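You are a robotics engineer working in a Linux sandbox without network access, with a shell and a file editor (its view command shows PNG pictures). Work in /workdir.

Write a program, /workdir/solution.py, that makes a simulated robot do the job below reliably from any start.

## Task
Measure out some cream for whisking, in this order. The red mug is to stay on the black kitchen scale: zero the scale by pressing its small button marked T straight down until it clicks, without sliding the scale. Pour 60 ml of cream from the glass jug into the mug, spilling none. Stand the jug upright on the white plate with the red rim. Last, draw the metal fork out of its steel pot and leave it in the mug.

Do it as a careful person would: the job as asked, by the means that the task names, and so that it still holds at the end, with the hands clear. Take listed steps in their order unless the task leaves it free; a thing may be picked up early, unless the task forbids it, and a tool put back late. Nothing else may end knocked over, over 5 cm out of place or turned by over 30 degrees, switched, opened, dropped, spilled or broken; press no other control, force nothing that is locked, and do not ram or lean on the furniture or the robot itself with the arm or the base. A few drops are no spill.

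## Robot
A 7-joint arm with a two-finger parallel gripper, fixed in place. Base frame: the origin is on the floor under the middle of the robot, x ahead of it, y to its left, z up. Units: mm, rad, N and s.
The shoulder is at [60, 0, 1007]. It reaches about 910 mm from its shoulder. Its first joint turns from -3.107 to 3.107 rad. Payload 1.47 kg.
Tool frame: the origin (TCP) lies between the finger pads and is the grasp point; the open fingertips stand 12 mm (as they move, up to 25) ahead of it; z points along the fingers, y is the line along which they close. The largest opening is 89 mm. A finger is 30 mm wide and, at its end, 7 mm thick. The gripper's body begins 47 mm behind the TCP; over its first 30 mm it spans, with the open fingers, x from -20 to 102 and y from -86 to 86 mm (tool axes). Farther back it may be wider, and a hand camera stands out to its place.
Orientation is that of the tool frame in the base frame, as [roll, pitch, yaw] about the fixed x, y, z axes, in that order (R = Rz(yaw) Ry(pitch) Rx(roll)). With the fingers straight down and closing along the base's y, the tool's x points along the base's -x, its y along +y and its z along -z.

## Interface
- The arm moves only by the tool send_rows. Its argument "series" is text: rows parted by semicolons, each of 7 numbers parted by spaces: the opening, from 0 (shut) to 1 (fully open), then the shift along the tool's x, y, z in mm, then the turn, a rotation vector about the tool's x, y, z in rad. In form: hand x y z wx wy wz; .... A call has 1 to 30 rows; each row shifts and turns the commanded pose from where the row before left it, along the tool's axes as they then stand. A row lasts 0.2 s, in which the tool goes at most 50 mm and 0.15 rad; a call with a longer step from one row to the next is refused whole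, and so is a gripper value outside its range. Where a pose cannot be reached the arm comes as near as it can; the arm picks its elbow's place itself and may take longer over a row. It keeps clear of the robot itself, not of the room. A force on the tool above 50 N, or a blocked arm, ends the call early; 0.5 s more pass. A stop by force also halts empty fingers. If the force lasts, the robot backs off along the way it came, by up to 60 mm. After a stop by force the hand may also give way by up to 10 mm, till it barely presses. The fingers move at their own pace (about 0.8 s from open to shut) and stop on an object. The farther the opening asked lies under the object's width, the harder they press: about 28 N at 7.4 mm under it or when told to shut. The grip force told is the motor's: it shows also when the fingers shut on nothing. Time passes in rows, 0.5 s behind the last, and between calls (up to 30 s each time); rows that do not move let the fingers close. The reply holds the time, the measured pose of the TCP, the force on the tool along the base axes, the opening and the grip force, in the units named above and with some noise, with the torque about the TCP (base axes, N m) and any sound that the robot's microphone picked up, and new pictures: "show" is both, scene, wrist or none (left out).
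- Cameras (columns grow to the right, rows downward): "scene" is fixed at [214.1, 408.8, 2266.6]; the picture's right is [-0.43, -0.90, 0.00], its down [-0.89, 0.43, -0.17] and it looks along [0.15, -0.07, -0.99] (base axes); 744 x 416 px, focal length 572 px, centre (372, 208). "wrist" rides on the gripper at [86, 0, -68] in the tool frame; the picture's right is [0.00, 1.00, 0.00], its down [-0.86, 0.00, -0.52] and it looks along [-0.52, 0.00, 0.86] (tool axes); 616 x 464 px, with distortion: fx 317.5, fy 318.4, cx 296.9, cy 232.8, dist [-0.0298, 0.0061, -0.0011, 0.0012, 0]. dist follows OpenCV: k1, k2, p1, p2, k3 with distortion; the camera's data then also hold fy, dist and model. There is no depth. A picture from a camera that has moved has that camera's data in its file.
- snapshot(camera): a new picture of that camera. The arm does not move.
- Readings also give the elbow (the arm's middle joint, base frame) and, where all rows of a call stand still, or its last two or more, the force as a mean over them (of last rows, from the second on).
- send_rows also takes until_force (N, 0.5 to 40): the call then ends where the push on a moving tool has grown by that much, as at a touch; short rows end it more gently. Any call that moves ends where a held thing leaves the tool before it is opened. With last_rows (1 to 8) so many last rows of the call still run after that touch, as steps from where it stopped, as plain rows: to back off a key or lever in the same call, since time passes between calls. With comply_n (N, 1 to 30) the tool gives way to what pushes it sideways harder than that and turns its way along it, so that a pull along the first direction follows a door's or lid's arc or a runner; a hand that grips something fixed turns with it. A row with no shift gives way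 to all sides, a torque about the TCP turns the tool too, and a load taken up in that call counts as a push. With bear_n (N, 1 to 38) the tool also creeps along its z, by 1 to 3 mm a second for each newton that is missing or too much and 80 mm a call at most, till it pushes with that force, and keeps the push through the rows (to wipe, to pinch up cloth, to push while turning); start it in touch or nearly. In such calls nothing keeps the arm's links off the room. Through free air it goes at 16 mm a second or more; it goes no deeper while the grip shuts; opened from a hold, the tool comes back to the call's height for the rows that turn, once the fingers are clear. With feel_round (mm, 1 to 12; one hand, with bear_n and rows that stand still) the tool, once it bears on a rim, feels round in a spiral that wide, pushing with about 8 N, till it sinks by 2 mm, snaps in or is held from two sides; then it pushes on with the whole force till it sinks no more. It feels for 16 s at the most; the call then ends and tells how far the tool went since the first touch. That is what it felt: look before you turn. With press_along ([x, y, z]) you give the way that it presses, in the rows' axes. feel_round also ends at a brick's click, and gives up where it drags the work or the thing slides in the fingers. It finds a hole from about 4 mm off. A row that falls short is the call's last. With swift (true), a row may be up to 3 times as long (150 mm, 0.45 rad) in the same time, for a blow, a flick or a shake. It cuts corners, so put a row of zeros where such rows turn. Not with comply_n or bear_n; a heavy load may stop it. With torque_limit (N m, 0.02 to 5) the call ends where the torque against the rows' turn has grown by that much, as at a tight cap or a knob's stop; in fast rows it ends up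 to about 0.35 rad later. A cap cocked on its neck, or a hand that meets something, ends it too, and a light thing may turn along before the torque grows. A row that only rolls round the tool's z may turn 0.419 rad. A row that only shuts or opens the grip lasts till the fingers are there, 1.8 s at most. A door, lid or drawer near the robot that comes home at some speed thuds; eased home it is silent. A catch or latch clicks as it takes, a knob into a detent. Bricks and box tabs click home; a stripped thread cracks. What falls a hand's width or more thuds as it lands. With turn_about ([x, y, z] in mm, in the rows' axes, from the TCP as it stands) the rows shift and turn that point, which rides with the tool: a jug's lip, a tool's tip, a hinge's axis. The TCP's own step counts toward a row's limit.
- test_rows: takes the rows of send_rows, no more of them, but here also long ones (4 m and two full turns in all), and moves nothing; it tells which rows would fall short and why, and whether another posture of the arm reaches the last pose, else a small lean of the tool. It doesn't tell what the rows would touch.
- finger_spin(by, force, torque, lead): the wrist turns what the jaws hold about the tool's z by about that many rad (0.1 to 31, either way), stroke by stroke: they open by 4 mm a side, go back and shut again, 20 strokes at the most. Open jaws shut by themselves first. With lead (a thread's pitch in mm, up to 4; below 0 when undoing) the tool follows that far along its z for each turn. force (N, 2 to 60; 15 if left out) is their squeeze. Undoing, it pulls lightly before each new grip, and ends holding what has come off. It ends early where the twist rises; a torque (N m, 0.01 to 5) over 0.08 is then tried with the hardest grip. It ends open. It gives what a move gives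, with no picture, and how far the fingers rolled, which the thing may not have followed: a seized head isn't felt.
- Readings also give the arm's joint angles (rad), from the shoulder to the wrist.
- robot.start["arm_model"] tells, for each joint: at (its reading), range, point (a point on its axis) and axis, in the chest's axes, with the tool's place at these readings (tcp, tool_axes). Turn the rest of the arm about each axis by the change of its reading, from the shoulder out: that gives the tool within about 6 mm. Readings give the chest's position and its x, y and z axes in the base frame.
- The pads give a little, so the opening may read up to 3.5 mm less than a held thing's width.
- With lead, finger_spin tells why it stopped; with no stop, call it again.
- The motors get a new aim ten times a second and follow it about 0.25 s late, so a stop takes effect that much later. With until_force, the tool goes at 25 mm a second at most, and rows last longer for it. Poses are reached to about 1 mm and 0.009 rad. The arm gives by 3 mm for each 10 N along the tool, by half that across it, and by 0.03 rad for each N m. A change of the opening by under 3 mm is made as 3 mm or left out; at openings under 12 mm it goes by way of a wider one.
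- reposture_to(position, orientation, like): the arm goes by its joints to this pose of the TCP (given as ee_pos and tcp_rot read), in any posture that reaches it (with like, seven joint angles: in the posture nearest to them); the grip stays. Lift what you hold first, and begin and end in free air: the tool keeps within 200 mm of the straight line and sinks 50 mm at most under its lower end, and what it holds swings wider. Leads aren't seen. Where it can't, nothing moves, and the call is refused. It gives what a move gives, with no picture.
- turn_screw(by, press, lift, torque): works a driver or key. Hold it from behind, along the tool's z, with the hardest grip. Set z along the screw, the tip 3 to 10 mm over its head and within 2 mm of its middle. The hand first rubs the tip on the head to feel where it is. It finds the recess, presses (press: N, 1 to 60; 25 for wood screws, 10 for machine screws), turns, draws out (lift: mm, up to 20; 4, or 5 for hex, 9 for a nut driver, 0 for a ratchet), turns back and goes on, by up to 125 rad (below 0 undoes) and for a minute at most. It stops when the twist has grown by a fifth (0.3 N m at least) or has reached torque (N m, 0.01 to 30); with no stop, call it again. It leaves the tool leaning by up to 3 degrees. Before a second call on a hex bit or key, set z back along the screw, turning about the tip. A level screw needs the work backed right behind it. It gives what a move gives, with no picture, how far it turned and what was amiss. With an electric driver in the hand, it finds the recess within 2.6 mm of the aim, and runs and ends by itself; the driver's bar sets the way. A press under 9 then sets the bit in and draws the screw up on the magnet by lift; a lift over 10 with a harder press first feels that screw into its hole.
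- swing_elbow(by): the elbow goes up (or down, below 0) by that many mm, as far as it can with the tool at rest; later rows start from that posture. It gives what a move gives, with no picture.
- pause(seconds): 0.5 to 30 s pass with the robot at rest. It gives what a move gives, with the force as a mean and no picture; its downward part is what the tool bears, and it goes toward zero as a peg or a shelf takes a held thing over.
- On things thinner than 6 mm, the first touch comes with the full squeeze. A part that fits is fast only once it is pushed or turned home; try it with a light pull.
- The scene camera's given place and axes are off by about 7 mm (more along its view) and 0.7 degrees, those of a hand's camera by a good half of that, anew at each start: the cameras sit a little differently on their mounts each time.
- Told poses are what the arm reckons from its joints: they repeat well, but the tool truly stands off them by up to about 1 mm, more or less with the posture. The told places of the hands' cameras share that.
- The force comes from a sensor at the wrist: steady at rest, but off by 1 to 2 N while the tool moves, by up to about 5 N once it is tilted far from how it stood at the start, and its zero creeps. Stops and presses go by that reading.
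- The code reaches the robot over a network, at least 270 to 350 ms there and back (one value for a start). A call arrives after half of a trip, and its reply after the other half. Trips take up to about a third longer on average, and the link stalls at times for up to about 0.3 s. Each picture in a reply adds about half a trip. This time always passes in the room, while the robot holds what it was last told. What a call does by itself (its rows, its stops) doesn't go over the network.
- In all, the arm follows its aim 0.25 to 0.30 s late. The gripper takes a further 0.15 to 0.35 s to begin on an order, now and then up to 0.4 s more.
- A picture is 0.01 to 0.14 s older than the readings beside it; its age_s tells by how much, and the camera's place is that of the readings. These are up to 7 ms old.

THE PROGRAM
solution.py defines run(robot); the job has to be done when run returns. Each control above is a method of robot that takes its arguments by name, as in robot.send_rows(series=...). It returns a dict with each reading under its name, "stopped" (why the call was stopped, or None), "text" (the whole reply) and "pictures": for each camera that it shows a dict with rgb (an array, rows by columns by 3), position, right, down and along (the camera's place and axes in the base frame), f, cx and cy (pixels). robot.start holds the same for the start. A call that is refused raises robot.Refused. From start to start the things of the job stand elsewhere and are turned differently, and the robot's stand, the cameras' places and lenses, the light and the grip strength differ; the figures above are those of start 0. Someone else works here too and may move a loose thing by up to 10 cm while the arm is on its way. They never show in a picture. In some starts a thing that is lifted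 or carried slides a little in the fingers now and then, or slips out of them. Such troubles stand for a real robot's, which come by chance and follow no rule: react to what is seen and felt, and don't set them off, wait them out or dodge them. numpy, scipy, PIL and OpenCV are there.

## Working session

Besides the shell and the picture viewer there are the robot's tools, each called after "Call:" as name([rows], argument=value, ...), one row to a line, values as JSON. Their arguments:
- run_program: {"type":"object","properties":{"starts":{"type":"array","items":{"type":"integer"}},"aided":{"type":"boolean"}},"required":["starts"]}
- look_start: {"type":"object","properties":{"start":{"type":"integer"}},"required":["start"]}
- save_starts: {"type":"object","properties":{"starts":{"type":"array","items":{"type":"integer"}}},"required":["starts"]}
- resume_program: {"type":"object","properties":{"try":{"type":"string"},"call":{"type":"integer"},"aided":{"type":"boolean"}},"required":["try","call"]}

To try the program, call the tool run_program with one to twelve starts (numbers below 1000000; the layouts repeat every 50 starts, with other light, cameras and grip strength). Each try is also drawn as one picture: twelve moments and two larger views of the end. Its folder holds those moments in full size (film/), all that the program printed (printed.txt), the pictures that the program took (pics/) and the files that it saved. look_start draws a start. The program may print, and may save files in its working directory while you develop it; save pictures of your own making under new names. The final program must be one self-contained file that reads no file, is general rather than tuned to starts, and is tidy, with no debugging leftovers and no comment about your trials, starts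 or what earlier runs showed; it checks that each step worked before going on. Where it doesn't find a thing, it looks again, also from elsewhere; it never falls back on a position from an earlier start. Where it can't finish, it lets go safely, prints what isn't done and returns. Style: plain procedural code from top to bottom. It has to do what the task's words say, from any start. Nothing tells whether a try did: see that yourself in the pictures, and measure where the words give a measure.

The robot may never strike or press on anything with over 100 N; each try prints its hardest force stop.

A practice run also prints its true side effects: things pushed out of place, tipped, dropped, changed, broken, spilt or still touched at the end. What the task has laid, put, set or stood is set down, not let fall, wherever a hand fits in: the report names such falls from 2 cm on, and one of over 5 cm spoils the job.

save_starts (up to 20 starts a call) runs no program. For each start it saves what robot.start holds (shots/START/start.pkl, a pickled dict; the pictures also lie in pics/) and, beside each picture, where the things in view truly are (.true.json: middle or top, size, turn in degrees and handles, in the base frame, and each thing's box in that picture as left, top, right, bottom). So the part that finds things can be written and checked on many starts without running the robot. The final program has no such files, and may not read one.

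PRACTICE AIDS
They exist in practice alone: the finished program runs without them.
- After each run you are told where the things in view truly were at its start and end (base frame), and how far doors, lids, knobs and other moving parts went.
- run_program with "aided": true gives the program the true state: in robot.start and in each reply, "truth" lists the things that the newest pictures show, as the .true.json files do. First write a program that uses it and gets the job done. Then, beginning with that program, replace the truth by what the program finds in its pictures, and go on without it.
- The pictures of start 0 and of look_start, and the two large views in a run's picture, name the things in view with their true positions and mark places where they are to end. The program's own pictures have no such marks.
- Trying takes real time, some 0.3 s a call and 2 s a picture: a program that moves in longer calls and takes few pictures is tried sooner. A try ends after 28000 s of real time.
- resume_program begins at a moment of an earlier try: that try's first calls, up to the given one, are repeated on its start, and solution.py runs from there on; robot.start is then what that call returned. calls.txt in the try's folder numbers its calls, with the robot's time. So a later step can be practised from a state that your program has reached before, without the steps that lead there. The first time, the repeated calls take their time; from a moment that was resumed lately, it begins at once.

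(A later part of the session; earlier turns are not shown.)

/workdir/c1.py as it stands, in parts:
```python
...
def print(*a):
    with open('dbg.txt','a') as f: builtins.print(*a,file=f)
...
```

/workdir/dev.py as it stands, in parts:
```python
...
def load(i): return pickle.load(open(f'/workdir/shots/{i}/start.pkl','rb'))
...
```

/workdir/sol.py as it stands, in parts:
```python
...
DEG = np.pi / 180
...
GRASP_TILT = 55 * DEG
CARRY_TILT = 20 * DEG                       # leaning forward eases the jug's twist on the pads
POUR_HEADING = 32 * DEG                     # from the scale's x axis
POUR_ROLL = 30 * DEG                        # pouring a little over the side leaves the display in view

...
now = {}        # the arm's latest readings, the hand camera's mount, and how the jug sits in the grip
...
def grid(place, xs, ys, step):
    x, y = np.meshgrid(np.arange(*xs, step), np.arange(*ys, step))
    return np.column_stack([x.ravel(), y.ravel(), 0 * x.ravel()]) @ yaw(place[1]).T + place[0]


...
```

```bash
cd /workdir && sed -n 420,800p sol.py
```

```text
    require(scale, "the scale is not to be seen")
    for sideways in (0, 40, -40):
        overview(robot, scale, [sideways, -20, 500], 6 * DEG)
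        try:
            calibrate_camera(robot)
            return scale
        except Trouble:
            continue
    raise Trouble("the hand camera could not be calibrated")


def find_mug(pic, guess):
    """The point of the counter under the middle of the mug's red rim, or None."""
    mug, mark = slide(pic, edges(-redness(pic), 6, 1.2), ring(37, MUG_TOP), guess, 60)
    return mug if mark > 0.4 else None


def survey_scale(robot, scale):
    """Measure the scale and the mug from close by, wherever they stand now; the hand ends over the display."""
    for offset in ([0, -20, 500], [-100, -60, 480], [100, -60, 480]):
        rough = spot_scale(overview(robot, scale, offset, 6 * DEG))
        if rough is None:
            continue
        pic = look_from(robot, beside(rough, [0, -40, 360]), rough[1] + 90 * DEG)
        scale, mark = fit_scale(pic, rough, [6, 0.04, 2 * DEG])
        mug = find_mug(pic, scale[0])
        if mark > 0.5 and mug is not None:
            return scale, mug, pic
    raise Trouble("the scale with the mug on it is not to be seen")


def find_button(pic, scale):
    """The top of the button that is marked T, or None."""
    letter = chain([[-1, 2.6, 0], [-1, -4.7, 0], [1, -4.7, 0], [1, 2.6, 0], [4, 2.6, 0], [4, 4.7, 0],
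                    [-4, 4.7, 0], [-4, 2.6, 0], [-1, 2.6, 0]], 2)
    button, mark = slide(pic, edges(pic["rgb"][..., 1], 10), letter @ yaw(scale[1]).T, beside(scale, BUTTON), 12)
    return button if mark > 0.2 else None


def zero_scale(robot, scale):
    """Press the T button with the shut fingertips till it clicks, and see that the display shows 0."""
    scale, _, pic = survey_scale(robot, scale)
    button = find_button(pic, scale)
    require(button is not None, "the T button is not to be seen")
    down = hand(scale[1], 0)
    move(robot, [(button + 150 * UP, hand(scale[1] + 45 * DEG, 10 * DEG)), (button + 120 * UP, down)], 0)
    move(robot, [(button + 60 * UP, down)], 0, mm=25)
    button = find_button(look(robot), scale)
    require(button is not None, "the T button has moved")
    move(robot, [(button + 33 * UP, down)], 0, mm=15, rest=1)
    steer(robot, [(button + 14 * UP, down)], 0, mm=1.5, until_force=5)
    clicked = "click" in str(now["heard"])
    move(robot, [(button + 190 * UP, down)], 0)
    pic = look_from(robot, beside(scale, [0, -60, 320]), scale[1] + 90 * DEG)
    require(clicked, "the T button did not click")
    require(read_display(pic, scale) == 0, "the display does not show 0")
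    return scale


# ---------------------------------------------------------------- the plate

def find_plate(pic, guess, slack):
    """The middle of the red-rimmed white plate within the slack of the guess, or None."""
    red = smooth(redness(pic), 1.0)
    spokes = ring(1, 0, 32)[:, 0]

    def mark(points):
        inside, *band = [probe(red, project(pic, points[:, None] + spokes * radius + 24 * UP))
                         for radius in (80, 90, 92.5, 95)]
        return (np.clip(np.max(band, 0) - inside, 0, 25) / 25 * np.clip(2 - abs(inside) / 12, 0, 1)).mean(-1)

    points = grid((guess, 0), (-slack, slack), (-slack, slack), 5.0)
    best = points[np.argmax(mark(points))]
    field = edges(-red, 3, 2.5)
    plate, fit = slide(pic, field, ring(90, 24), best, 8)
    return plate if fit > 0.15 else None


def survey_plate(robot, scale):
    for offset in ([100, -60, 500], [0, -100, 520], [-100, -60, 500]):
        plate = find_plate(overview(robot, scale, offset), beside(scale, [2 * offset[0], 0, 0]), 260)
        if plate is not None:
            return plate
    raise Trouble("the plate is not to be seen")


# ---------------------------------------------------------------- the jug

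def rim_outline():
    return np.vstack([ring(JUG_RADIUS - 1.3, JUG_TOP), ring(JUG_RADIUS + 1.3, JUG_TOP)])


def spot_jug(pic, scale):
    """The likeliest spots for the jug: a pale round patch of cream under a ring of glass."""
    red, blue = smooth(pic["rgb"][..., 0], 1.2), smooth(pic["rgb"][..., 2], 1.2)
    pale = np.minimum(2 * blue - red, blue)
    points = grid(scale, (-340, 340), (-220, 220), 4.0)
    cream = np.vstack([ring(26, 60, 8), ring(12, 60, 4), ring(20, 30, 4)])
    inner = np.sort(probe(pale, project(pic, points[:, None] + cream[:, 0])))[:, 2]
    outer = np.sort(probe(pale, project(pic, points[:, None] + ring(68, 40, 16)[:, 0])))[:, 10]
    contrast = (inner - outer) / np.percentile(blue, 90)
    keep = np.argsort(-contrast)[:1500]
    points, field = points[keep], edges(pale, 3, 1.5)
    surface = np.max([np.sort(support(pic, field, put(ring(39, height, 24), points)))[:, :16].mean(-1)
                      for height in (45, 55, 65, 75)], 0)
    rim = support(pic, glass_edges(pic), put(ring(JUG_RADIUS, JUG_TOP, 32), points)).mean(-1)
    return peaks(points, 3 * np.minimum(contrast[keep], 0.2) + surface + rim, 2, 60)


def fit_handle(pics, foot, headings):
    """The heading at which the handle's two outlines show best in these pictures, and how well."""
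    spine = chain([[-50, 0, 118], [-61, 0, 116], [-71, 0, 112], [-80, 0, 104], [-85, 0, 93], [-86, 0, 80],
                   [-84, 0, 66], [-79, 0, 52], [-71, 0, 38]], 3)
    spine = put(spine, foot, yaw(headings))
    marks = 0
    for pic in pics:
        side = np.cross(spine[..., 1, :] - spine[..., 0, :], spine[..., 0, :] - pic["at"])[..., None, :]
        side *= 5.3 / np.linalg.norm(side, axis=-1, keepdims=True)
        directions, power = glass_edges(pic)
        without_grain = directions - cv2.blur(directions, (80, 1)), power   # the wood's grain runs along the rows
        marks = marks + support(pic, without_grain, np.concatenate([spine + side, spine - side], 1)).mean(-1)
    return headings[np.argmax(marks)], marks.max() / len(pics)


def find_jug(robot, scale, plate):
    """The jug's place: its rim is measured from straight above, its handle from three sides."""
    away = scale[1] + 90 * DEG
    for offset in ([-180, -50, 500], [0, -90, 520], [-120, 40, 480], [120, -50, 500]):
        spots = [spot for spot in spot_jug(overview(robot, scale, offset), scale) if np.linalg.norm(spot - plate) > 70]
        for spot in spots + [plate + PLATE_WELL * UP]:      # on the white plate it shows only from close by
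            top = look_from(robot, spot + 340 * UP, away)
            foot, mark = slide(top, glass_edges(top), rim_outline(), spot, 40)
            white = probe(top["rgb"][..., 1].copy(), project(top, foot + ring(15, 60, 8)[:, 0]))
            if mark < 0.42 or np.median(white) < np.median(top["rgb"][..., 1]) * 0.8:
                continue
            inward = yaw(bearing(scale[0], foot))[:, 0]
            pics = [top, look_from(robot, foot - 80 * yaw(scale[1])[:, 0] + 340 * UP, away),
                    look_from(robot, foot + 100 * inward + 340 * UP, away)]
            heading, mark = fit_handle(pics, foot, np.arange(-180, 180) * DEG)
            if mark > 0.19:
                return foot, heading
    raise Trouble("the jug is not to be seen")


def plan_turn(jug, goal):
    """Tool poses that pinch the rim away from the handle and take the jug as near to the goal as the arm can."""
    for tilt in np.arange(0, 35, 5) * DEG:
        for turn in wrap(goal[1] - jug[1]) * np.array([1, 0.5, 0.25]):
            for heading in bearing(jug[0]) - turn / 2 + np.array([0, 20, -20, 40, -40, 60, -60]) * DEG:
                for side in (1, -1):
                    way = [(jug[0] + (goal[0] - jug[0]) * k + yaw(heading + turn * k) @ [0, side * 45.5, JUG_TOP + 5],
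                            hand(heading + turn * k, tilt)) for k in np.linspace(0, 1, int(abs(turn) / 0.1) + 4)]
                    off_handle = np.cos(heading + side * 90 * DEG - jug[1]) > -0.5
                    if off_handle and all(in_reach(point + 45 * UP, axes) for point, axes in way):
                        return way, (goal[0], jug[1] + turn)
    raise Trouble("the jug is out of reach")


def turn_jug(robot, jug, goal):
    """Turn and draw the jug on the counter by its rim; gives its new place."""
    way, reached = plan_turn(jug, goal)
    point, axes = way[0]
    move(robot, [(point + 85 * UP, axes), (point + 45 * UP, axes)], 30)
    pic = look(robot)
    foot, mark = slide(pic, glass_edges(pic), rim_outline(), jug[0], 8)
    require(mark > 0.25 and np.linalg.norm(foot - jug[0]) < 7, "the jug has moved")
    approach(robot, way[0], 30, slack=4, force=6)
    require(2 < fingers_to(robot, 0) < 12, "the fingers missed the jug's rim")
    move(robot, way[1:], 0, mm=12)
    fingers_to(robot, 30)
    point, axes = tool()
    move(robot, [(point + 50 * UP, axes)], 30, mm=25)
    return reached


def holding(foot, axes, back=0.0):
    """The tool's pose that gives the jug this pose, as it now sits in the grip."""
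    frame = axes @ pitch(-now["slip"][3])
    tool_axes = frame @ hand(0, GRASP_TILT)
    return foot + axes @ HANDLE_GRIP - frame @ now["slip"][:3] - back * tool_axes[:, 2], tool_axes


def held(tool_pose, slip):
    """The jug's pose in a tool at this pose, for one slip (a shift and a swing) or for many."""
    frame = tool_pose[1] @ hand(0, GRASP_TILT).T
    axes = frame @ pitch(slip[..., 3])
    return tool_pose[0] + slip[..., :3] @ frame.T - axes @ HANDLE_GRIP, axes


def carry_tilt():
    """A jug that has swung in the grip is left to hang so."""
    return CARRY_TILT + max(now["slip"][3], 0)


def carrying(place, tilt, height):
    """The tool's pose with the jug over the place, tipped about the front edge of its foot.

    A jug that is tipped far is held back, so that its lip does not reach past a plate at that place."""
    axes = yaw(place[1]) @ pitch(tilt)
    overhang = max(JUG_RADIUS + JUG_TOP * np.sin(tilt) - PLATE_REACH, 0)
    return holding(beside(place, [JUG_FOOT - overhang, 0, height]) - axes @ [JUG_FOOT, 0, 0], axes)


def track_jug(pic):
    """See by its rim how the jug sits in the grip; False if the rim does not show."""
    require(now["gripper_width"] > 6, "the jug has left the grip")
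    field, rim = glass_edges(pic), rim_outline()
    for guess, slack, tries in ((now["slip"], [4, 2, 4, 6 * DEG], 1500),
                                ([0, 0, -14, 20 * DEG], [12, 5, 26, 35 * DEG], 30000)):
        change, mark = search(lambda x: support(pic, field, put(rim, *held(pic["tool"], guess + x))).mean(-1),
                              slack, tries)
        if mark > 0.36:
            now["slip"] = guess + change
            return True
    return False


def check_grip(pic):
    require(track_jug(pic), "the jug's rim is not to be seen in the grip")
    require(now["slip"][2] > -7 and now["slip"][3] < 9 * DEG, "the jug has slid in the fingers")


def face_handle(robot, jug, back, height):
    """Look at the jug from behind its handle and measure its place anew."""
    now["slip"] = np.zeros(4)
    move(robot, [holding(jug[0] + height * UP, yaw(jug[1]), back)], 40, mm=30)
    pic = look(robot)
    foot, mark = slide(pic, glass_edges(pic), rim_outline(), jug[0], 20)
    heading, handle_mark = fit_handle([pic], foot, jug[1] + np.arange(-25, 26) * DEG)
    require(mark > 0.25 and handle_mark > 0.18, "the jug is not where it should be")
    return foot, heading


def lift_jug(robot, jug):
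    """Take the jug by its handle, with the fingertips right up to its wall, and lift it a little."""
    jug = face_handle(robot, jug, 60, 35)
    jug = face_handle(robot, jug, 42, 0)
    jug = beside(jug, [2, 0, 0]), jug[1]
    approach(robot, carrying(jug, 0, 0), 40, slack=5, force=6)
    require(8 < fingers_to(robot, 0) < 16, "the fingers missed the jug's handle")
    require(track_jug(look(robot)), "the jug's rim is not to be seen in the grip")
    now["jug_from"] = jug
    move(robot, [carrying(jug, 0, 30)], 0, mm=10, rad=0.06)


def facing_out(scale, point):
    """The heading for a jug at this point that has its handle toward the counter's front."""
    return bearing(point, beside(scale, [0, -140, 0]))


def take_jug(robot, scale, jug):
    """Bring the jug to where the arm has room behind its handle, without drawing it across the scale, and lift it."""
    for _ in range(5):
        x, y, _ = within(scale, jug[0])
        if x > 0:
            goal = jug[0], facing_out(scale, jug[0])
        else:
            goal = beside(scale, [-170, 0 if x < -135 else y, 0]), scale[1] + POUR_HEADING + POUR_ROLL
        if abs(wrap(goal[1] - jug[1])) < 12 * DEG and np.linalg.norm(goal[0] - jug[0]) < 25:
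            straighten_arm(robot, viewpoint(jug[0] + 340 * UP, scale[1] + 90 * DEG))
            lift_jug(robot, jug)
            check_grip(look(robot))
            return
        jug = turn_jug(robot, jug, goal)
        top = overview(robot, (jug[0], scale[1]), [0, 0, 340])
        foot, mark = slide(top, glass_edges(top), rim_outline(), jug[0], 25)
        heading, handle_mark = fit_handle([top], foot, jug[1] + np.arange(-25, 26) * DEG)
        require(mark > 0.42 and handle_mark > 0.3, "the jug did not follow the hand")
        jug = foot, heading
    raise Trouble("the jug's handle does not come round")


def carry_way(place):
    """Tool poses that carry the jug to just above a place; a long way goes higher than the mug."""
    point, axes = tool()
    way = [carrying(place, carry_tilt(), 35)]
    if np.linalg.norm(level(way[0][0] - point)) > 110:
        over = carrying(place, carry_tilt(), MUG_TOP + 28)
        way = [(np.array([point[0], point[1], max(point[2], over[0][2])]), axes), over] + way
    return way


def set_jug_down(robot, place):
    """Feel for the ground with the front edge of the jug's foot, stand the jug upright, let go and draw back."""
    def height_and_tilt():
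        foot, axes = held(tool(), now["slip"])
        return (foot + JUG_FOOT * axes[:, 0] - place[0])[2], np.arcsin(-axes[2, 0])

    height, tilt = height_and_tilt()
    for _ in range(3):
        point, axes = tool()
        steer(robot, [(point - (height + 12) * UP, axes)], 0, mm=2.5, until_force=3.5)
        track_jug(look(robot))
        height, tilt = height_and_tilt()
        if height < 8:
            break
    rocking = [carrying(place, stage, height + 1 + 12 * stage) for stage in np.linspace(tilt, 0, 5)]
    steer(robot, rocking, 0, mm=8, rad=0.06)
    steer(robot, [carrying(place, 0, min(height, 0) - 10)], 0, mm=2, until_force=3.5)
    fingers_to(robot, 40)
    now["jug_from"] = None
    point, axes = tool()
    steer(robot, [(point - 45 * axes[:, 2], axes)], 40, mm=15)


def pouring(scale, mug, tilt, before=15.0):
    """The tool's pose with the jug's lip that far before the mug's middle and its wall clear of the mug's rim."""
    heading = scale[1] + POUR_HEADING
    tilt = max(tilt, carry_tilt())
    height = 10 + np.clip(41 - before, 0, None) * np.tan(92.6 * DEG - max(tilt, 32 * DEG)) + 0.5 * (before - 15)
    tipped = yaw(heading) @ pitch(tilt)
    lip = beside((mug, heading), [-before, 0, MUG_TOP + height])
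    return holding(lip - tipped @ [JUG_RADIUS, 0, JUG_TOP], tipped @ yaw(POUR_ROLL))


def weigh(robot, scale):
    for _ in range(3):
        pic = look(robot)
        grams = read_display(pic, scale)
        if grams is not None:
            return grams, pic
    raise Trouble("the display cannot be read")


def dose(robot, scale, mug, tilt, grams):
    """Tilt on in ever finer steps till the display is about to show what is wanted; gives the last tilt."""
    begun, gain, aim, slip = grams, 0, pouring(scale, mug, tilt), now["slip"]
    while grams + 0.8 * gain < WANTED - 0.3:
        degrees = (WANTED - grams - 2.5 * gain) / GRAMS_PER_DEGREE
        if grams == begun:
            tilt += np.clip(0.5 * degrees, 0.15, 1.5) * DEG
        else:
            tilt += np.clip(0.3 * degrees, 0.12 if gain < 2 else 0, 0.6) * DEG
            now["first_tilt"] = tilt - 4 * DEG
        require(tilt < 95 * DEG, "the jug is empty")
        start, aim = aim, pouring(scale, mug, tilt)
        move(robot, [aim], 0, mm=10, rad=0.03, start=start)
        shown, pic = weigh(robot, scale)
        require(-8 < shown - grams < 45, "the display jumps")
        gain, grams = max(shown - grams, 0), shown
        if grams + 0.8 * gain < WANTED - 0.3:
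            check_grip(pic)
            now["slip"] = slip      # following the small changes would jolt the stream
    return tilt


def pour_cream(robot, scale, mug):
    """Pour from the lifted jug, and top up till the display at rest shows what is wanted; gives the grams."""
    move(robot, [carrying(now["jug_from"], 0, 90)], 0, mm=12)       # the display and the mug come into view
    grams, pic = weigh(robot, scale)
    if grams >= WANTED - 1:
        return grams
    check_grip(pic)
    seen = find_mug(pic, mug)
    require(seen is not None and np.linalg.norm(seen - mug) < 8, "the mug has moved")
    tilt = now["first_tilt"]
    move(robot, [pouring(scale, mug, CARRY_TILT, 80)], 0, mm=14, rad=0.05)
    try:
        move(robot, [pouring(scale, mug, 30 * DEG, 35), pouring(scale, mug, tilt - 9 * DEG)], 0, mm=10, rad=0.05)
        for _ in range(4):
            move(robot, [pouring(scale, mug, tilt)], 0, mm=8, rad=0.02)
            tilt = dose(robot, scale, mug, tilt, grams)
            move(robot, [pouring(scale, mug, tilt - 9 * DEG)], 0, mm=15, rad=0.08, rest=4)
            grams = weigh(robot, scale)[0]
            if grams >= WANTED - 1:
                break
    finally:
        way_back = ((40 * DEG, 15), (30 * DEG, 35), (CARRY_TILT, 80))
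        steer(robot, [pouring(scale, mug, *stage) for stage in way_back], 0, mm=14, rad=0.07)
    return weigh(robot, scale)[0]


def stand_jug_on_plate(robot, scale, plate):
    """Carry the jug to the plate, following it if it has moved, and see that the jug stands in its middle."""
    for _ in range(5):
        track_jug(look(robot))
        move(robot, carry_way((plate + PLATE_WELL * UP, facing_out(scale, plate))), 0, mm=18, rad=0.06)
        pic = look(robot)
        track_jug(pic)
        expected, plate = plate, find_plate(pic, plate, 130)
        require(plate is not None, "the plate is not to be seen past the jug")
```

```bash
cd /workdir && sed -n 800,1120p sol.py
```

```text
        require(plate is not None, "the plate is not to be seen past the jug")
        if np.linalg.norm(plate - expected) > 15:
            continue
        place = plate + PLATE_WELL * UP, facing_out(scale, plate)
        move(robot, [carrying(place, carry_tilt(), 30)], 0, mm=8, rad=0.04)
        set_jug_down(robot, place)
        jug = face_handle(robot, place, 60, 35)
        plate = find_plate(look(robot), plate, 130)
        require(plate is not None, "the plate is not to be seen round the jug")
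        if np.linalg.norm(level(jug[0] - plate)) < PLATE_SLACK:
            return
        lift_jug(robot, jug)
    raise Trouble("the jug does not come to stand in the plate's middle")


# ---------------------------------------------------------------- the fork

def tines_outline():
    """Eight edges of four segments. z runs from the tips, which bend toward -x, to the end of the handle."""
    return np.vstack([chain([[-4, y + 0.6 * side, 1], [0, y + 1.1 * side, 20], [0, y + 1.3 * side, 38]], 2)[:, ::side]
                      for y in (-9.8, -3.3, 3.3, 9.8) for side in (-1, 1)])


def fork_outline():
    half = np.vstack([chain([[0, 0, 39], [0, 12, 39], [0, 12, 57], [0, 4, 57], [0, 3.1, 78]], 2),
                      chain([[0, 3.1, 78], [0, 10.5, 185]], 8),
                      chain([[0, 10.5, 185], [0, 5.5, FORK_LENGTH], [0, 0, FORK_LENGTH]], 1)])
    return np.vstack([tines_outline(), half, half * [1, -1, 1]])


def leaning(stance, vessel):
    """The pose, from the vessel's foot, of a fork that leans against its rim.

    A stance holds the heading of the touch, the lean outward and sideways, the twist, and small
    allowances outward and upward."""
    bore, floor, top = vessel
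    _, outward, sideways, _, wider, higher = np.split(stance, 6, -1)
    out, along, _ = np.moveaxis(yaw(stance[..., 0]), -1, 0)
    up = unit(out * np.tan(outward) + along * np.tan(sideways) + UP)
    inside = np.minimum((top - floor) / up[..., 2:], 2 * bore / np.hypot(up[..., :1], up[..., 1:2]))
    face = unit(np.cross(up, along))
    tip = out * (bore + wider) + UP * (top + higher) + up * (FORK_LENGTH - inside)
    return tip, np.stack([face, np.cross(face, up), -up], -1) @ yaw(stance[..., 3])


def fit_fork(views, vessel):
    """The fork's pose in a vessel, and how well it shows; a view is a picture and the vessel's foot in it."""
    tines, fields = tines_outline(), [edges(np.sqrt(pic["rgb"][..., 1]), 0.2, 0.5) for pic, _ in views]

    def mark(stances):
        """Steel shows lighter or darker than what is behind it, but alike in all four tines."""
        tip, axes = leaning(stances, vessel)
        marks = 0
        for (pic, foot), field in zip(views, fields):
            rows = support(pic, field, put(tines, foot + tip, axes)).reshape(-1, 8, 4).mean(1)
            face_on = abs((unit(pic["at"] - foot - tip) * axes[..., 0]).sum(-1))
            marks += (abs(rows).mean(-1) - 0.2) * np.minimum(face_on / 0.4, 1)
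        end = level(tip + FORK_LENGTH * axes[..., 2])
        at_rest = 1 + 0.3 * np.linalg.norm(level(axes[..., 2]), axis=-1)    # a fork mostly leans as far as it can
        return marks / len(views) * at_rest * (np.linalg.norm(end, axis=-1) < vessel[0] + 2)

    fits = []
    for lean, twist, wider in ((2, 0, -4), (15, 0, -2), (28, 0, -1), (44, 0, -1), (26, 90, -11)):
        stance = np.array([0, lean * DEG, 0, twist * DEG, wider, 3])
        for slack in ([np.pi, 8 * DEG, 6 * DEG, 30 * DEG, 2, 1], [8 * DEG, 6 * DEG, 6 * DEG, np.pi, 3, 4]):
            change, best = search(lambda x: mark(stance + x), slack, 8000, 18)
            stance = stance + change
        fits.append((leaning(stance, vessel), best))
    return max(fits, key=lambda fit: fit[1])


def pot_edges(pic):
    return edges(-np.sqrt(pic["rgb"][..., 1]), 0.6, 1.2)


def find_fork(robot, scale):
    """The foot of the fork's pot, which is known by the size of its dark mouth, and the fork's pose in it."""
    mouth = ring(43, POT_TOP, 32)
    for offset in ([-40, 20, 480], [-160, 0, 480], [100, 0, 480]):
        pic = overview(robot, scale, offset, 18 * DEG)
        points = grid(scale, (-340, 340), (0, 380), 3.0)
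        marks = support(pic, pot_edges(pic), put(mouth, points)).mean(-1)
        pot, mark = slide(pic, pot_edges(pic), mouth, points[np.argmax(marks)], 5)
        if mark < 0.45:
            continue
        views = []
        for shift, pan, ahead in (([60, -130, 370], 110, 18), ([-110, -70, 330], 70, 20), ([0, -25, 360], 90, 0)):
            pic = look_from(robot, beside((pot, scale[1]), shift), scale[1] + pan * DEG, ahead * DEG, 44)
            foot, mark = slide(pic, pot_edges(pic), mouth, pot, 20)
            require(mark > 0.4, "the fork's pot is not where it was")
            views.append((pic, foot))
        (tip, axes), mark = fit_fork(views, POT)
        require(mark > 0.07, "the fork is not to be seen in its pot")
        return foot, foot + tip, axes
    raise Trouble("the fork's pot is not to be seen")


def fork_grip(scale, pot, tip, fork_axes):
    """The tool's pose that takes the fork's head just over the rim, by its edges as far as there is room.

    The hand keeps off the utensils on the right: a fork that leans toward them is taken from the left and
    by the very fingertips. The hand lies low when it has to reach across the pot."""
    _, across, down = fork_axes.T
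    point = tip + down * min((pot[2] + POT_TOP + 29 - tip[2]) / down[2], 22)
    right, away, _ = within((pot, scale[1]), point)
    crowded = right > 38
    middle = scale[1] + 70 * DEG
    askew = -np.pi if crowded else wrap(2 * (np.arctan2(across[0], -across[1]) - middle)) / 2
    least = 60 * DEG if crowded or away > -10 else 25 * DEG
    for heading in middle + np.clip(askew, np.array([-40, -20, 0, 20]) * DEG, 56 * DEG):
        in_line = np.arctan2(down @ yaw(heading)[:, 0], -down[2])
        for tilt in np.arange(max(in_line, least), min(72 * DEG, in_line + 92 * DEG), 2 * DEG):
            _, y, z = hand(heading, tilt).T
            y = unit(y - down * (y @ down))
            x = unit(np.cross(y, z))
            axes = np.column_stack([x, y, np.cross(x, y)])
            if in_reach(point, axes):
                return point - (13 if crowded else 0) * axes[:, 2], axes
    raise Trouble("the fork is out of reach")


def fork_swing(axes):
    """How much steeper than the fingers a fork with these axes hangs."""
    return np.arctan2(-axes[..., 0, 2], axes[..., 2, 2])


def track_fork(pic):
    """See how the fork sits between the fingers, unless it hangs so steeply that the camera looks along it."""
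    require(now["gripper_width"] > 0.8, "the fork has left the grip")
    field, outline = edges(np.sqrt(pic["rgb"][..., 1]), 0.2, either_way=True), fork_outline()
    tip, axes = now["fork"]

    def poses(x):
        return tip + x[..., :3] + [0, 0, 5], Rotation.from_rotvec(x[..., 3:]).as_matrix() @ axes

    def mark(x):
        fork = poses(x)
        return support(pic, field, put(put(outline, *fork), *pic["tool"])).mean(-1) * (fork_swing(fork[1]) < 32 * DEG)

    if fork_swing(axes) < 28 * DEG:
        change, best = search(mark, [12, 3, 18, 3 * DEG, 25 * DEG, 6 * DEG], 10000, 14)
        if best > 0.45:
            now["fork"] = poses(change)


def fork_end(pose):
    tip, axes = now["fork"]
    return pose[0] + pose[1] @ (tip + FORK_LENGTH * axes[:, 2])


def fork_over(place, vessel, height, axes=None):
    """The tool's pose with the fork's end at this height, and what is under the rim in the vessel's middle.

    Unless the tool's axes are given, the fork leans a little less than it would rest: toward the robot, or
    away from it where the wrist would come too near the shoulder."""
    bore, floor, top = vessel
    lean, swing = np.arctan2(2 * bore - 22, top - floor), fork_swing(now["fork"][1])
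    tilt = swing - lean if vessel == MUG and swing > 38 * DEG else min(swing + lean, 86 * DEG)
    for axes in [hand(place[1], tilt + more * DEG) for more in range(0, 30, 2)] if axes is None else [axes]:
        down = axes @ now["fork"][1][:, 2]
        end = place[0] + height * UP + level(down) / -down[2] * max(top - height, 0) / 2
        point = end - fork_end((np.zeros(3), axes))
        if in_reach(point, axes):
            break
    return point, axes


def stand_fork(robot, place, vessel):
    """Lower the fork till its end meets the vessel's floor, let go and draw back; False if it meets the rim."""
    _, floor, top = vessel

    def height():
        return (fork_end(tool()) - place[0])[2]

    require(now["gripper_width"] > 0.8, "the fork has left the grip")
    stages = np.clip(height(), floor + 20, 90), floor + 20
    steer(robot, [fork_over(place, vessel, stage) for stage in stages], 0, mm=6, rad=0.06, until_force=6)
    if now["gripper_width"] > 0.8 and height() > top - 25:
        return False
    for _ in range(2):
        if now["gripper_width"] > 0.8 and height() > floor + 4:
            steer(robot, [fork_over(place, vessel, floor - 10)], 0, mm=1.5, until_force=3.5)
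    fingers_to(robot, 45)
    point, axes = tool()
    steer(robot, [(point - 70 * axes[:, 2] + 20 * UP, axes)], 45, mm=15)
    return True


def draw_fork(robot, scale, choosy):
    """Take the fork by its head and draw it out of the pot; gives the hand's heading.

    While choosy, a fork that is held flat or has slid is stood back in the pot, to be taken anew."""
    pot, tip, fork_axes = find_fork(robot, scale)
    point, axes = fork_grip(scale, pot, tip, fork_axes)
    opening = 22 + 22 * abs(axes[:, 1] @ fork_axes[:, 1])
    move(robot, [(point - 50 * axes[:, 2], axes)], opening, mm=30)
    approach(robot, (point, axes), opening, slack=10, force=4)
    point, axes = tool()
    require(0.8 < fingers_to(robot, 0) < 30, "the fingers missed the fork")
    now["fork"] = (tip - point) @ axes * [1, 0, 1], axes.T @ fork_axes

    # The fork is first brought to lean toward the robot, so that the hand rises clear of what hangs on the wall.
    place = pot, scale[1] + 118 * DEG
    height = (fork_end((point, axes)) - pot)[2]
    turn = Rotation.from_matrix(axes.T @ fork_over(place, POT, height)[1]).as_rotvec()
    move(robot, [fork_over(place, POT, height + 24 * share, axes @ Rotation.from_rotvec(turn * share).as_matrix())
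                 for share in (0.25, 0.5, 0.75, 1)], 0, mm=10, rad=0.06)
    near = beside(place, [-18, 0, 0]), place[1]
    well_held = now["gripper_width"] > 15 or not choosy
    if well_held:
        move(robot, [fork_over(near, POT, max(height + 24, 110))], 0, mm=12, rad=0.06)
        track_fork(look(robot))
        well_held = now["fork"][0] @ now["fork"][1][:, 2] < 11 or not choosy
    if not well_held:
        stand_fork(robot, place, POT)
        raise Trouble("the fork was badly held and is back in its pot")
    move(robot, [fork_over(near, POT, stage) for stage in (140, POT_TOP + 30)], 0, mm=14, rad=0.06)
    return place[1]


def put_fork_in_mug(robot, mug, heading):
    """Carry the fork over the mug, see where both now are, and stand the one in the other."""
    track_fork(look(robot))
    point, axes = tool()
    way = [(point + max(mug[2] + POT_TOP + 25 - fork_end((point, axes))[2], 0) * UP, axes)]
    for _ in range(3):
        above = fork_over((mug, heading), MUG, POT_TOP + 20)
        require(steer(robot, way + [above], 0, mm=25, rad=0.08), "the hand was stopped on its way")
        if not arrived(above):
            straighten_arm(robot, above)        # a wrist that is bent backward shortens the reach
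        pic, way = look(robot), []
        track_fork(pic)
        seen = find_mug(pic, mug)
        mug = mug if seen is None else seen
        move(robot, [fork_over((mug, heading), MUG, MUG_TOP + 20)], 0, mm=15, rad=0.08)
        if stand_fork(robot, (mug, heading), MUG):
            return
    raise Trouble("the fork does not go into the mug")


def fork_is_in_mug(robot, scale, grams):
    """Whether the scale bears the fork on top of the cream, and the fork is seen leaning in the mug."""
    scale, mug, pic = survey_scale(robot, scale)
    if weigh(robot, scale)[0] < grams + 25:
        return False, mug
    if fit_fork([(pic, mug)], MUG)[1] > 0.32:
        return True, mug
    pic = look_from(robot, beside((mug, scale[1]), [-150, -70, 370]), scale[1] + 70 * DEG, 15 * DEG)
    return fit_fork([(pic, mug)], MUG)[1] > 0.32, mug


# ---------------------------------------------------------------- the job

def let_go_safely(robot):
    """Set down whatever is still in the hand, open the fingers and draw back."""
    if now["gripper_force"] > 10 and now["gripper_width"] > 6 and now["jug_from"]:
        foot, _ = held(tool(), now["slip"])
        if np.linalg.norm(level(foot - now["jug_from"][0])) > 35:
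            steer(robot, carry_way(now["jug_from"]), 0, mm=18, rad=0.06)
        set_jug_down(robot, now["jug_from"])
        return
    if now["gripper_force"] > 10 and now["gripper_width"] > 0.8:
        point, axes = tool()
        steer(robot, [(point - 200 * UP, axes)], 0, mm=4, until_force=4)
    now["jug_from"] = None
    opening = max(now["gripper_width"], 40)
    fingers_to(robot, opening)
    point, axes = tool()
    steer(robot, [(point - 50 * axes[:, 2], axes)], opening, mm=15)


def run(robot):
    now.update(robot.start, camera_shift=np.zeros(3), slip=np.zeros(4), jug_from=None, first_tilt=45 * DEG)
    point, axes = tool()
    wrist = camera(robot.start["pictures"]["wrist"])
    now.update(camera_at=(wrist["at"] - point) @ axes, camera_axes=axes.T @ wrist["axes"])

    to_do = ["zero the scale", "pour the cream", "stand the jug on the plate", "put the fork in the mug"]
    scale, grams = None, 0
    for attempt in range(10):
        try:
            scale = scale or find_scale(robot)
            if "zero the scale" in to_do:
                scale = zero_scale(robot, scale)
                to_do.remove("zero the scale")
            if "stand the jug on the plate" in to_do:
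                plate = survey_plate(robot, scale)
                scale, mug, _ = survey_scale(robot, scale)
                jug = find_jug(robot, scale, plate)
                if "pour the cream" in to_do:
                    take_jug(robot, scale, jug)
                    grams = pour_cream(robot, scale, mug)
                    require(grams >= WANTED - 2, "only %d g were poured" % grams)
                    print("Poured %d g of cream." % grams)
                    to_do.remove("pour the cream")
                    stand_jug_on_plate(robot, scale, plate)
                elif np.linalg.norm(level(jug[0] - plate)) > PLATE_SLACK:
                    take_jug(robot, scale, jug)
                    stand_jug_on_plate(robot, scale, plate)
                to_do.remove("stand the jug on the plate")
            done, mug = fork_is_in_mug(robot, scale, grams)
            if not done:
                put_fork_in_mug(robot, mug, draw_fork(robot, scale, choosy=attempt < 5))
                require(fork_is_in_mug(robot, scale, grams)[0], "the fork is not in the mug")
            print("All done.")
            return
        except (Trouble, robot.Refused) as trouble:
            print("While trying to %s: %s." % (to_do[0], trouble))
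        try:
            let_go_safely(robot)
        except (Trouble, robot.Refused) as trouble:
            print("While letting go: %s." % trouble)
    print("Not done: %s." % ", ".join(to_do))
```

```bash
cd /workdir && cp sol.py sol_v7.py && python - <<'E'
s=open('sol.py').read()
s=s.replace('''CARRY_TILT = 20 * DEG                       # leaning forward eases the jug's twist on the pads
''','''CARRY_TILT = 20 * DEG                       # leaning forward eases the jug's twist on the pads
DRY_TILT = 35 * DEG                         # up to here the cream stays well under the lip
''')
s=s.replace('''    """A jug that has swung in the grip is left to hang so."""
    return CARRY_TILT + max(now["slip"][3], 0)
''','''    """A jug that has swung in the grip is left to hang so, but well short of spilling."""
    return min(CARRY_TILT + max(now["slip"][3], 0), DRY_TILT)
''')
s=s.replace('points = grid(scale, (-340, 340), (-220, 220), 4.0)','points = grid(scale, (-340, 280), (-220, 180), 4.0)')
open('sol.py','w').write(s)
E
diff sol_v7.py sol.py; awk 'length>120' sol.py; python -m pyflakes sol.py 2>/dev/null; python -c "import ast;ast.parse(open('sol.py').read())"; cat st48.py | head -30; ls shots | head -60 | tr '\n' ' '
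```

```text
31a32
> DRY_TILT = 35 * DEG                         # up to here the cream stays well under the lip
516c517
<     points = grid(scale, (-340, 340), (-220, 220), 4.0)
---
>     points = grid(scale, (-340, 280), (-220, 180), 4.0)
610,611c611,612
<     """A jug that has swung in the grip is left to hang so."""
<     return CARRY_TILT + max(now["slip"][3], 0)
---
>     """A jug that has swung in the grip is left to hang so, but well short of spilling."""
>     return min(CARRY_TILT + max(now["slip"][3], 0), DRY_TILT)
import glob,re,sys,numpy as np
rows=[]
for d in sorted(sum([glob.glob('runs/%s_*'%b) for b in sys.argv[1:]],[])):
    try: L=open(d+'/dbg.txt').read().splitlines()
    except: continue
    sc=None; out=None; last=None
    for l in L:
        m=re.search(r'survey_scale.*-> \(\(\[([-\d., ]+)\],([-\d.]+)\)',l)
        if m: sc=np.array(eval(m[1])),float(m[2])
        m=re.search(r'track_jug.*slip \[([-\d., ]+)\]',l)
        if m:
            last=eval(m[1])
            if out is not None: out.append('%.0f/%.0f'%(last[3],last[2]))
        if 'carry_way' in l and out is None and last: out=['%.0f/%.0f |'%(last[3],last[2])]
        m=re.search(r'find_plate.*-> \[([-\d., ]+)\]',l)
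        if m: pl=np.array(eval(m[1]))
        m=re.search(r'face_handle.*-> \(\[([-\d., ]+)\]',l)
        if m: jg=np.array(eval(m[1]))
        if 'let_go' in l: out=None
        if re.match(r' *stand_jug_on_plate',l) and out:
            c,s=np.cos(sc[1]),np.sin(sc[1]); e=pl-sc[0]
            print(d[5:],'u%.0f v%.0f'%(e[0]*c+e[1]*s,-e[0]*s+e[1]*c),' '.join(out),'off %.0f'%np.linalg.norm((jg-pl)[:2]),'!!' if '!!' in l else ''); out=None
0 1 10 11 12 13 14 15 16 17 18 19 2 20 21 22 23 24 25 26 27 28 29 3 30 31 32 33 34 35 36 37 38 39 4 5 6 7 8 9 
```

```bash
cd /workdir && python - <<'E'
import json,glob,numpy as np
f=sorted(glob.glob('shots/0/pics/*.true.json')); print(f)
d=json.load(open(f[0])); print(json.dumps(d)[:1500])
E
```

```text
['shots/0/pics/000_scene.true.json', 'shots/0/pics/000_wrist.true.json']
{"time_s": 0.0, "things": [{"name": "kitchen scale tare button", "centre": [374.0, 240.0, 889.0], "handles": [[374.0, 240.0, 891.0]], "moves": "slides", "axis": [0.0, 0.0, -1.0], "now": -0.0, "shut_open": [0.0, 2.0], "box": [398, 206, 405, 213]}, {"name": "cream jug", "centre": [313.0, 547.0, 935.0], "size": [141.0, 96.0, 130.0], "yaw": -37.0, "tilt": 0, "foot_top_z": [870.0, 1000.0], "box": [268, 257, 313, 319]}, {"name": "mug", "centre": [422.0, 365.0, 934.0], "size": [120.0, 78.0, 92.0], "yaw": 45.0, "tilt": 0, "foot_top_z": [888.0, 980.0], "box": [322, 193, 371, 232]}, {"name": "dessert plate", "centre": [621.0, 225.0, 882.0], "size": [196.0, 186.0, 25.0], "yaw": -1.0, "tilt": 0, "foot_top_z": [870.0, 895.0], "box": [324, 83, 402, 158]}, {"name": "fork", "centre": [516.0, 578.0, 964.0], "size": [195.0, 24.0, 6.0], "yaw": -101.0, "tilt": 118, "foot_top_z": [877.0, 1052.0], "box": [232, 197, 261, 226]}, {"name": "kitchen scale", "centre": [396.0, 339.0, 879.0],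 "size": [170.0, 220.0, 18.0], "yaw": -45.0, "tilt": 0, "foot_top_z": [870.0, 888.0], "box": [309, 175, 412, 265]}]}
```

```bash
cd /workdir && python - <<'E'
import json,glob,numpy as np
J=[];P=[]
for s in range(40):
    T={}
    for f in glob.glob('shots/%d/pics/*.true.json'%s):
        for t in json.load(open(f))['things']: T[t['name']]=t
    if 'kitchen scale' not in T or 'cream jug' not in T: continue
    c=np.array(T['kitchen scale']['centre'][:2]); a=np.radians(T['kitchen scale']['yaw'])
    R=np.array([[np.cos(a),-np.sin(a)],[np.sin(a),np.cos(a)]])
    j=T['cream jug']; b=np.radians(j['yaw'])
    J.append((np.array(j['centre'][:2])-c)@R)
    if 'dessert plate' in T: P.append((np.array(T['dessert plate']['centre'][:2])-c)@R)
J=np.array(J);P=np.array(P)
print(len(J),J.min(0),J.max(0)); print(P.min(0),P.max(0))
E
cp sol.py solution.py
```

```text
40 [-266.57925651 -136.47160877] [-151.32085117  127.27922061]
[ 202.23253942 -115.96551211] [284.96403282 134.35028843]
```

```bash
cd /workdir && sed -i 's/points = grid(scale, (-340, 280), (-220, 180), 4.0)/points = grid(scale, (-340, 280), (-220, 220), 4.0)/' sol.py && cp sol.py solution.py && diff sol_v7.py solution.py
```

```text
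31a32
> DRY_TILT = 35 * DEG                         # up to here the cream stays well under the lip
516c517
<     points = grid(scale, (-340, 340), (-220, 220), 4.0)
---
>     points = grid(scale, (-340, 280), (-220, 220), 4.0)
610,611c611,612
<     """A jug that has swung in the grip is left to hang so."""
<     return CARRY_TILT + max(now["slip"][3], 0)
---
>     """A jug that has swung in the grip is left to hang so, but well short of spilling."""
>     return min(CARRY_TILT + max(now["slip"][3], 0), DRY_TILT)
```

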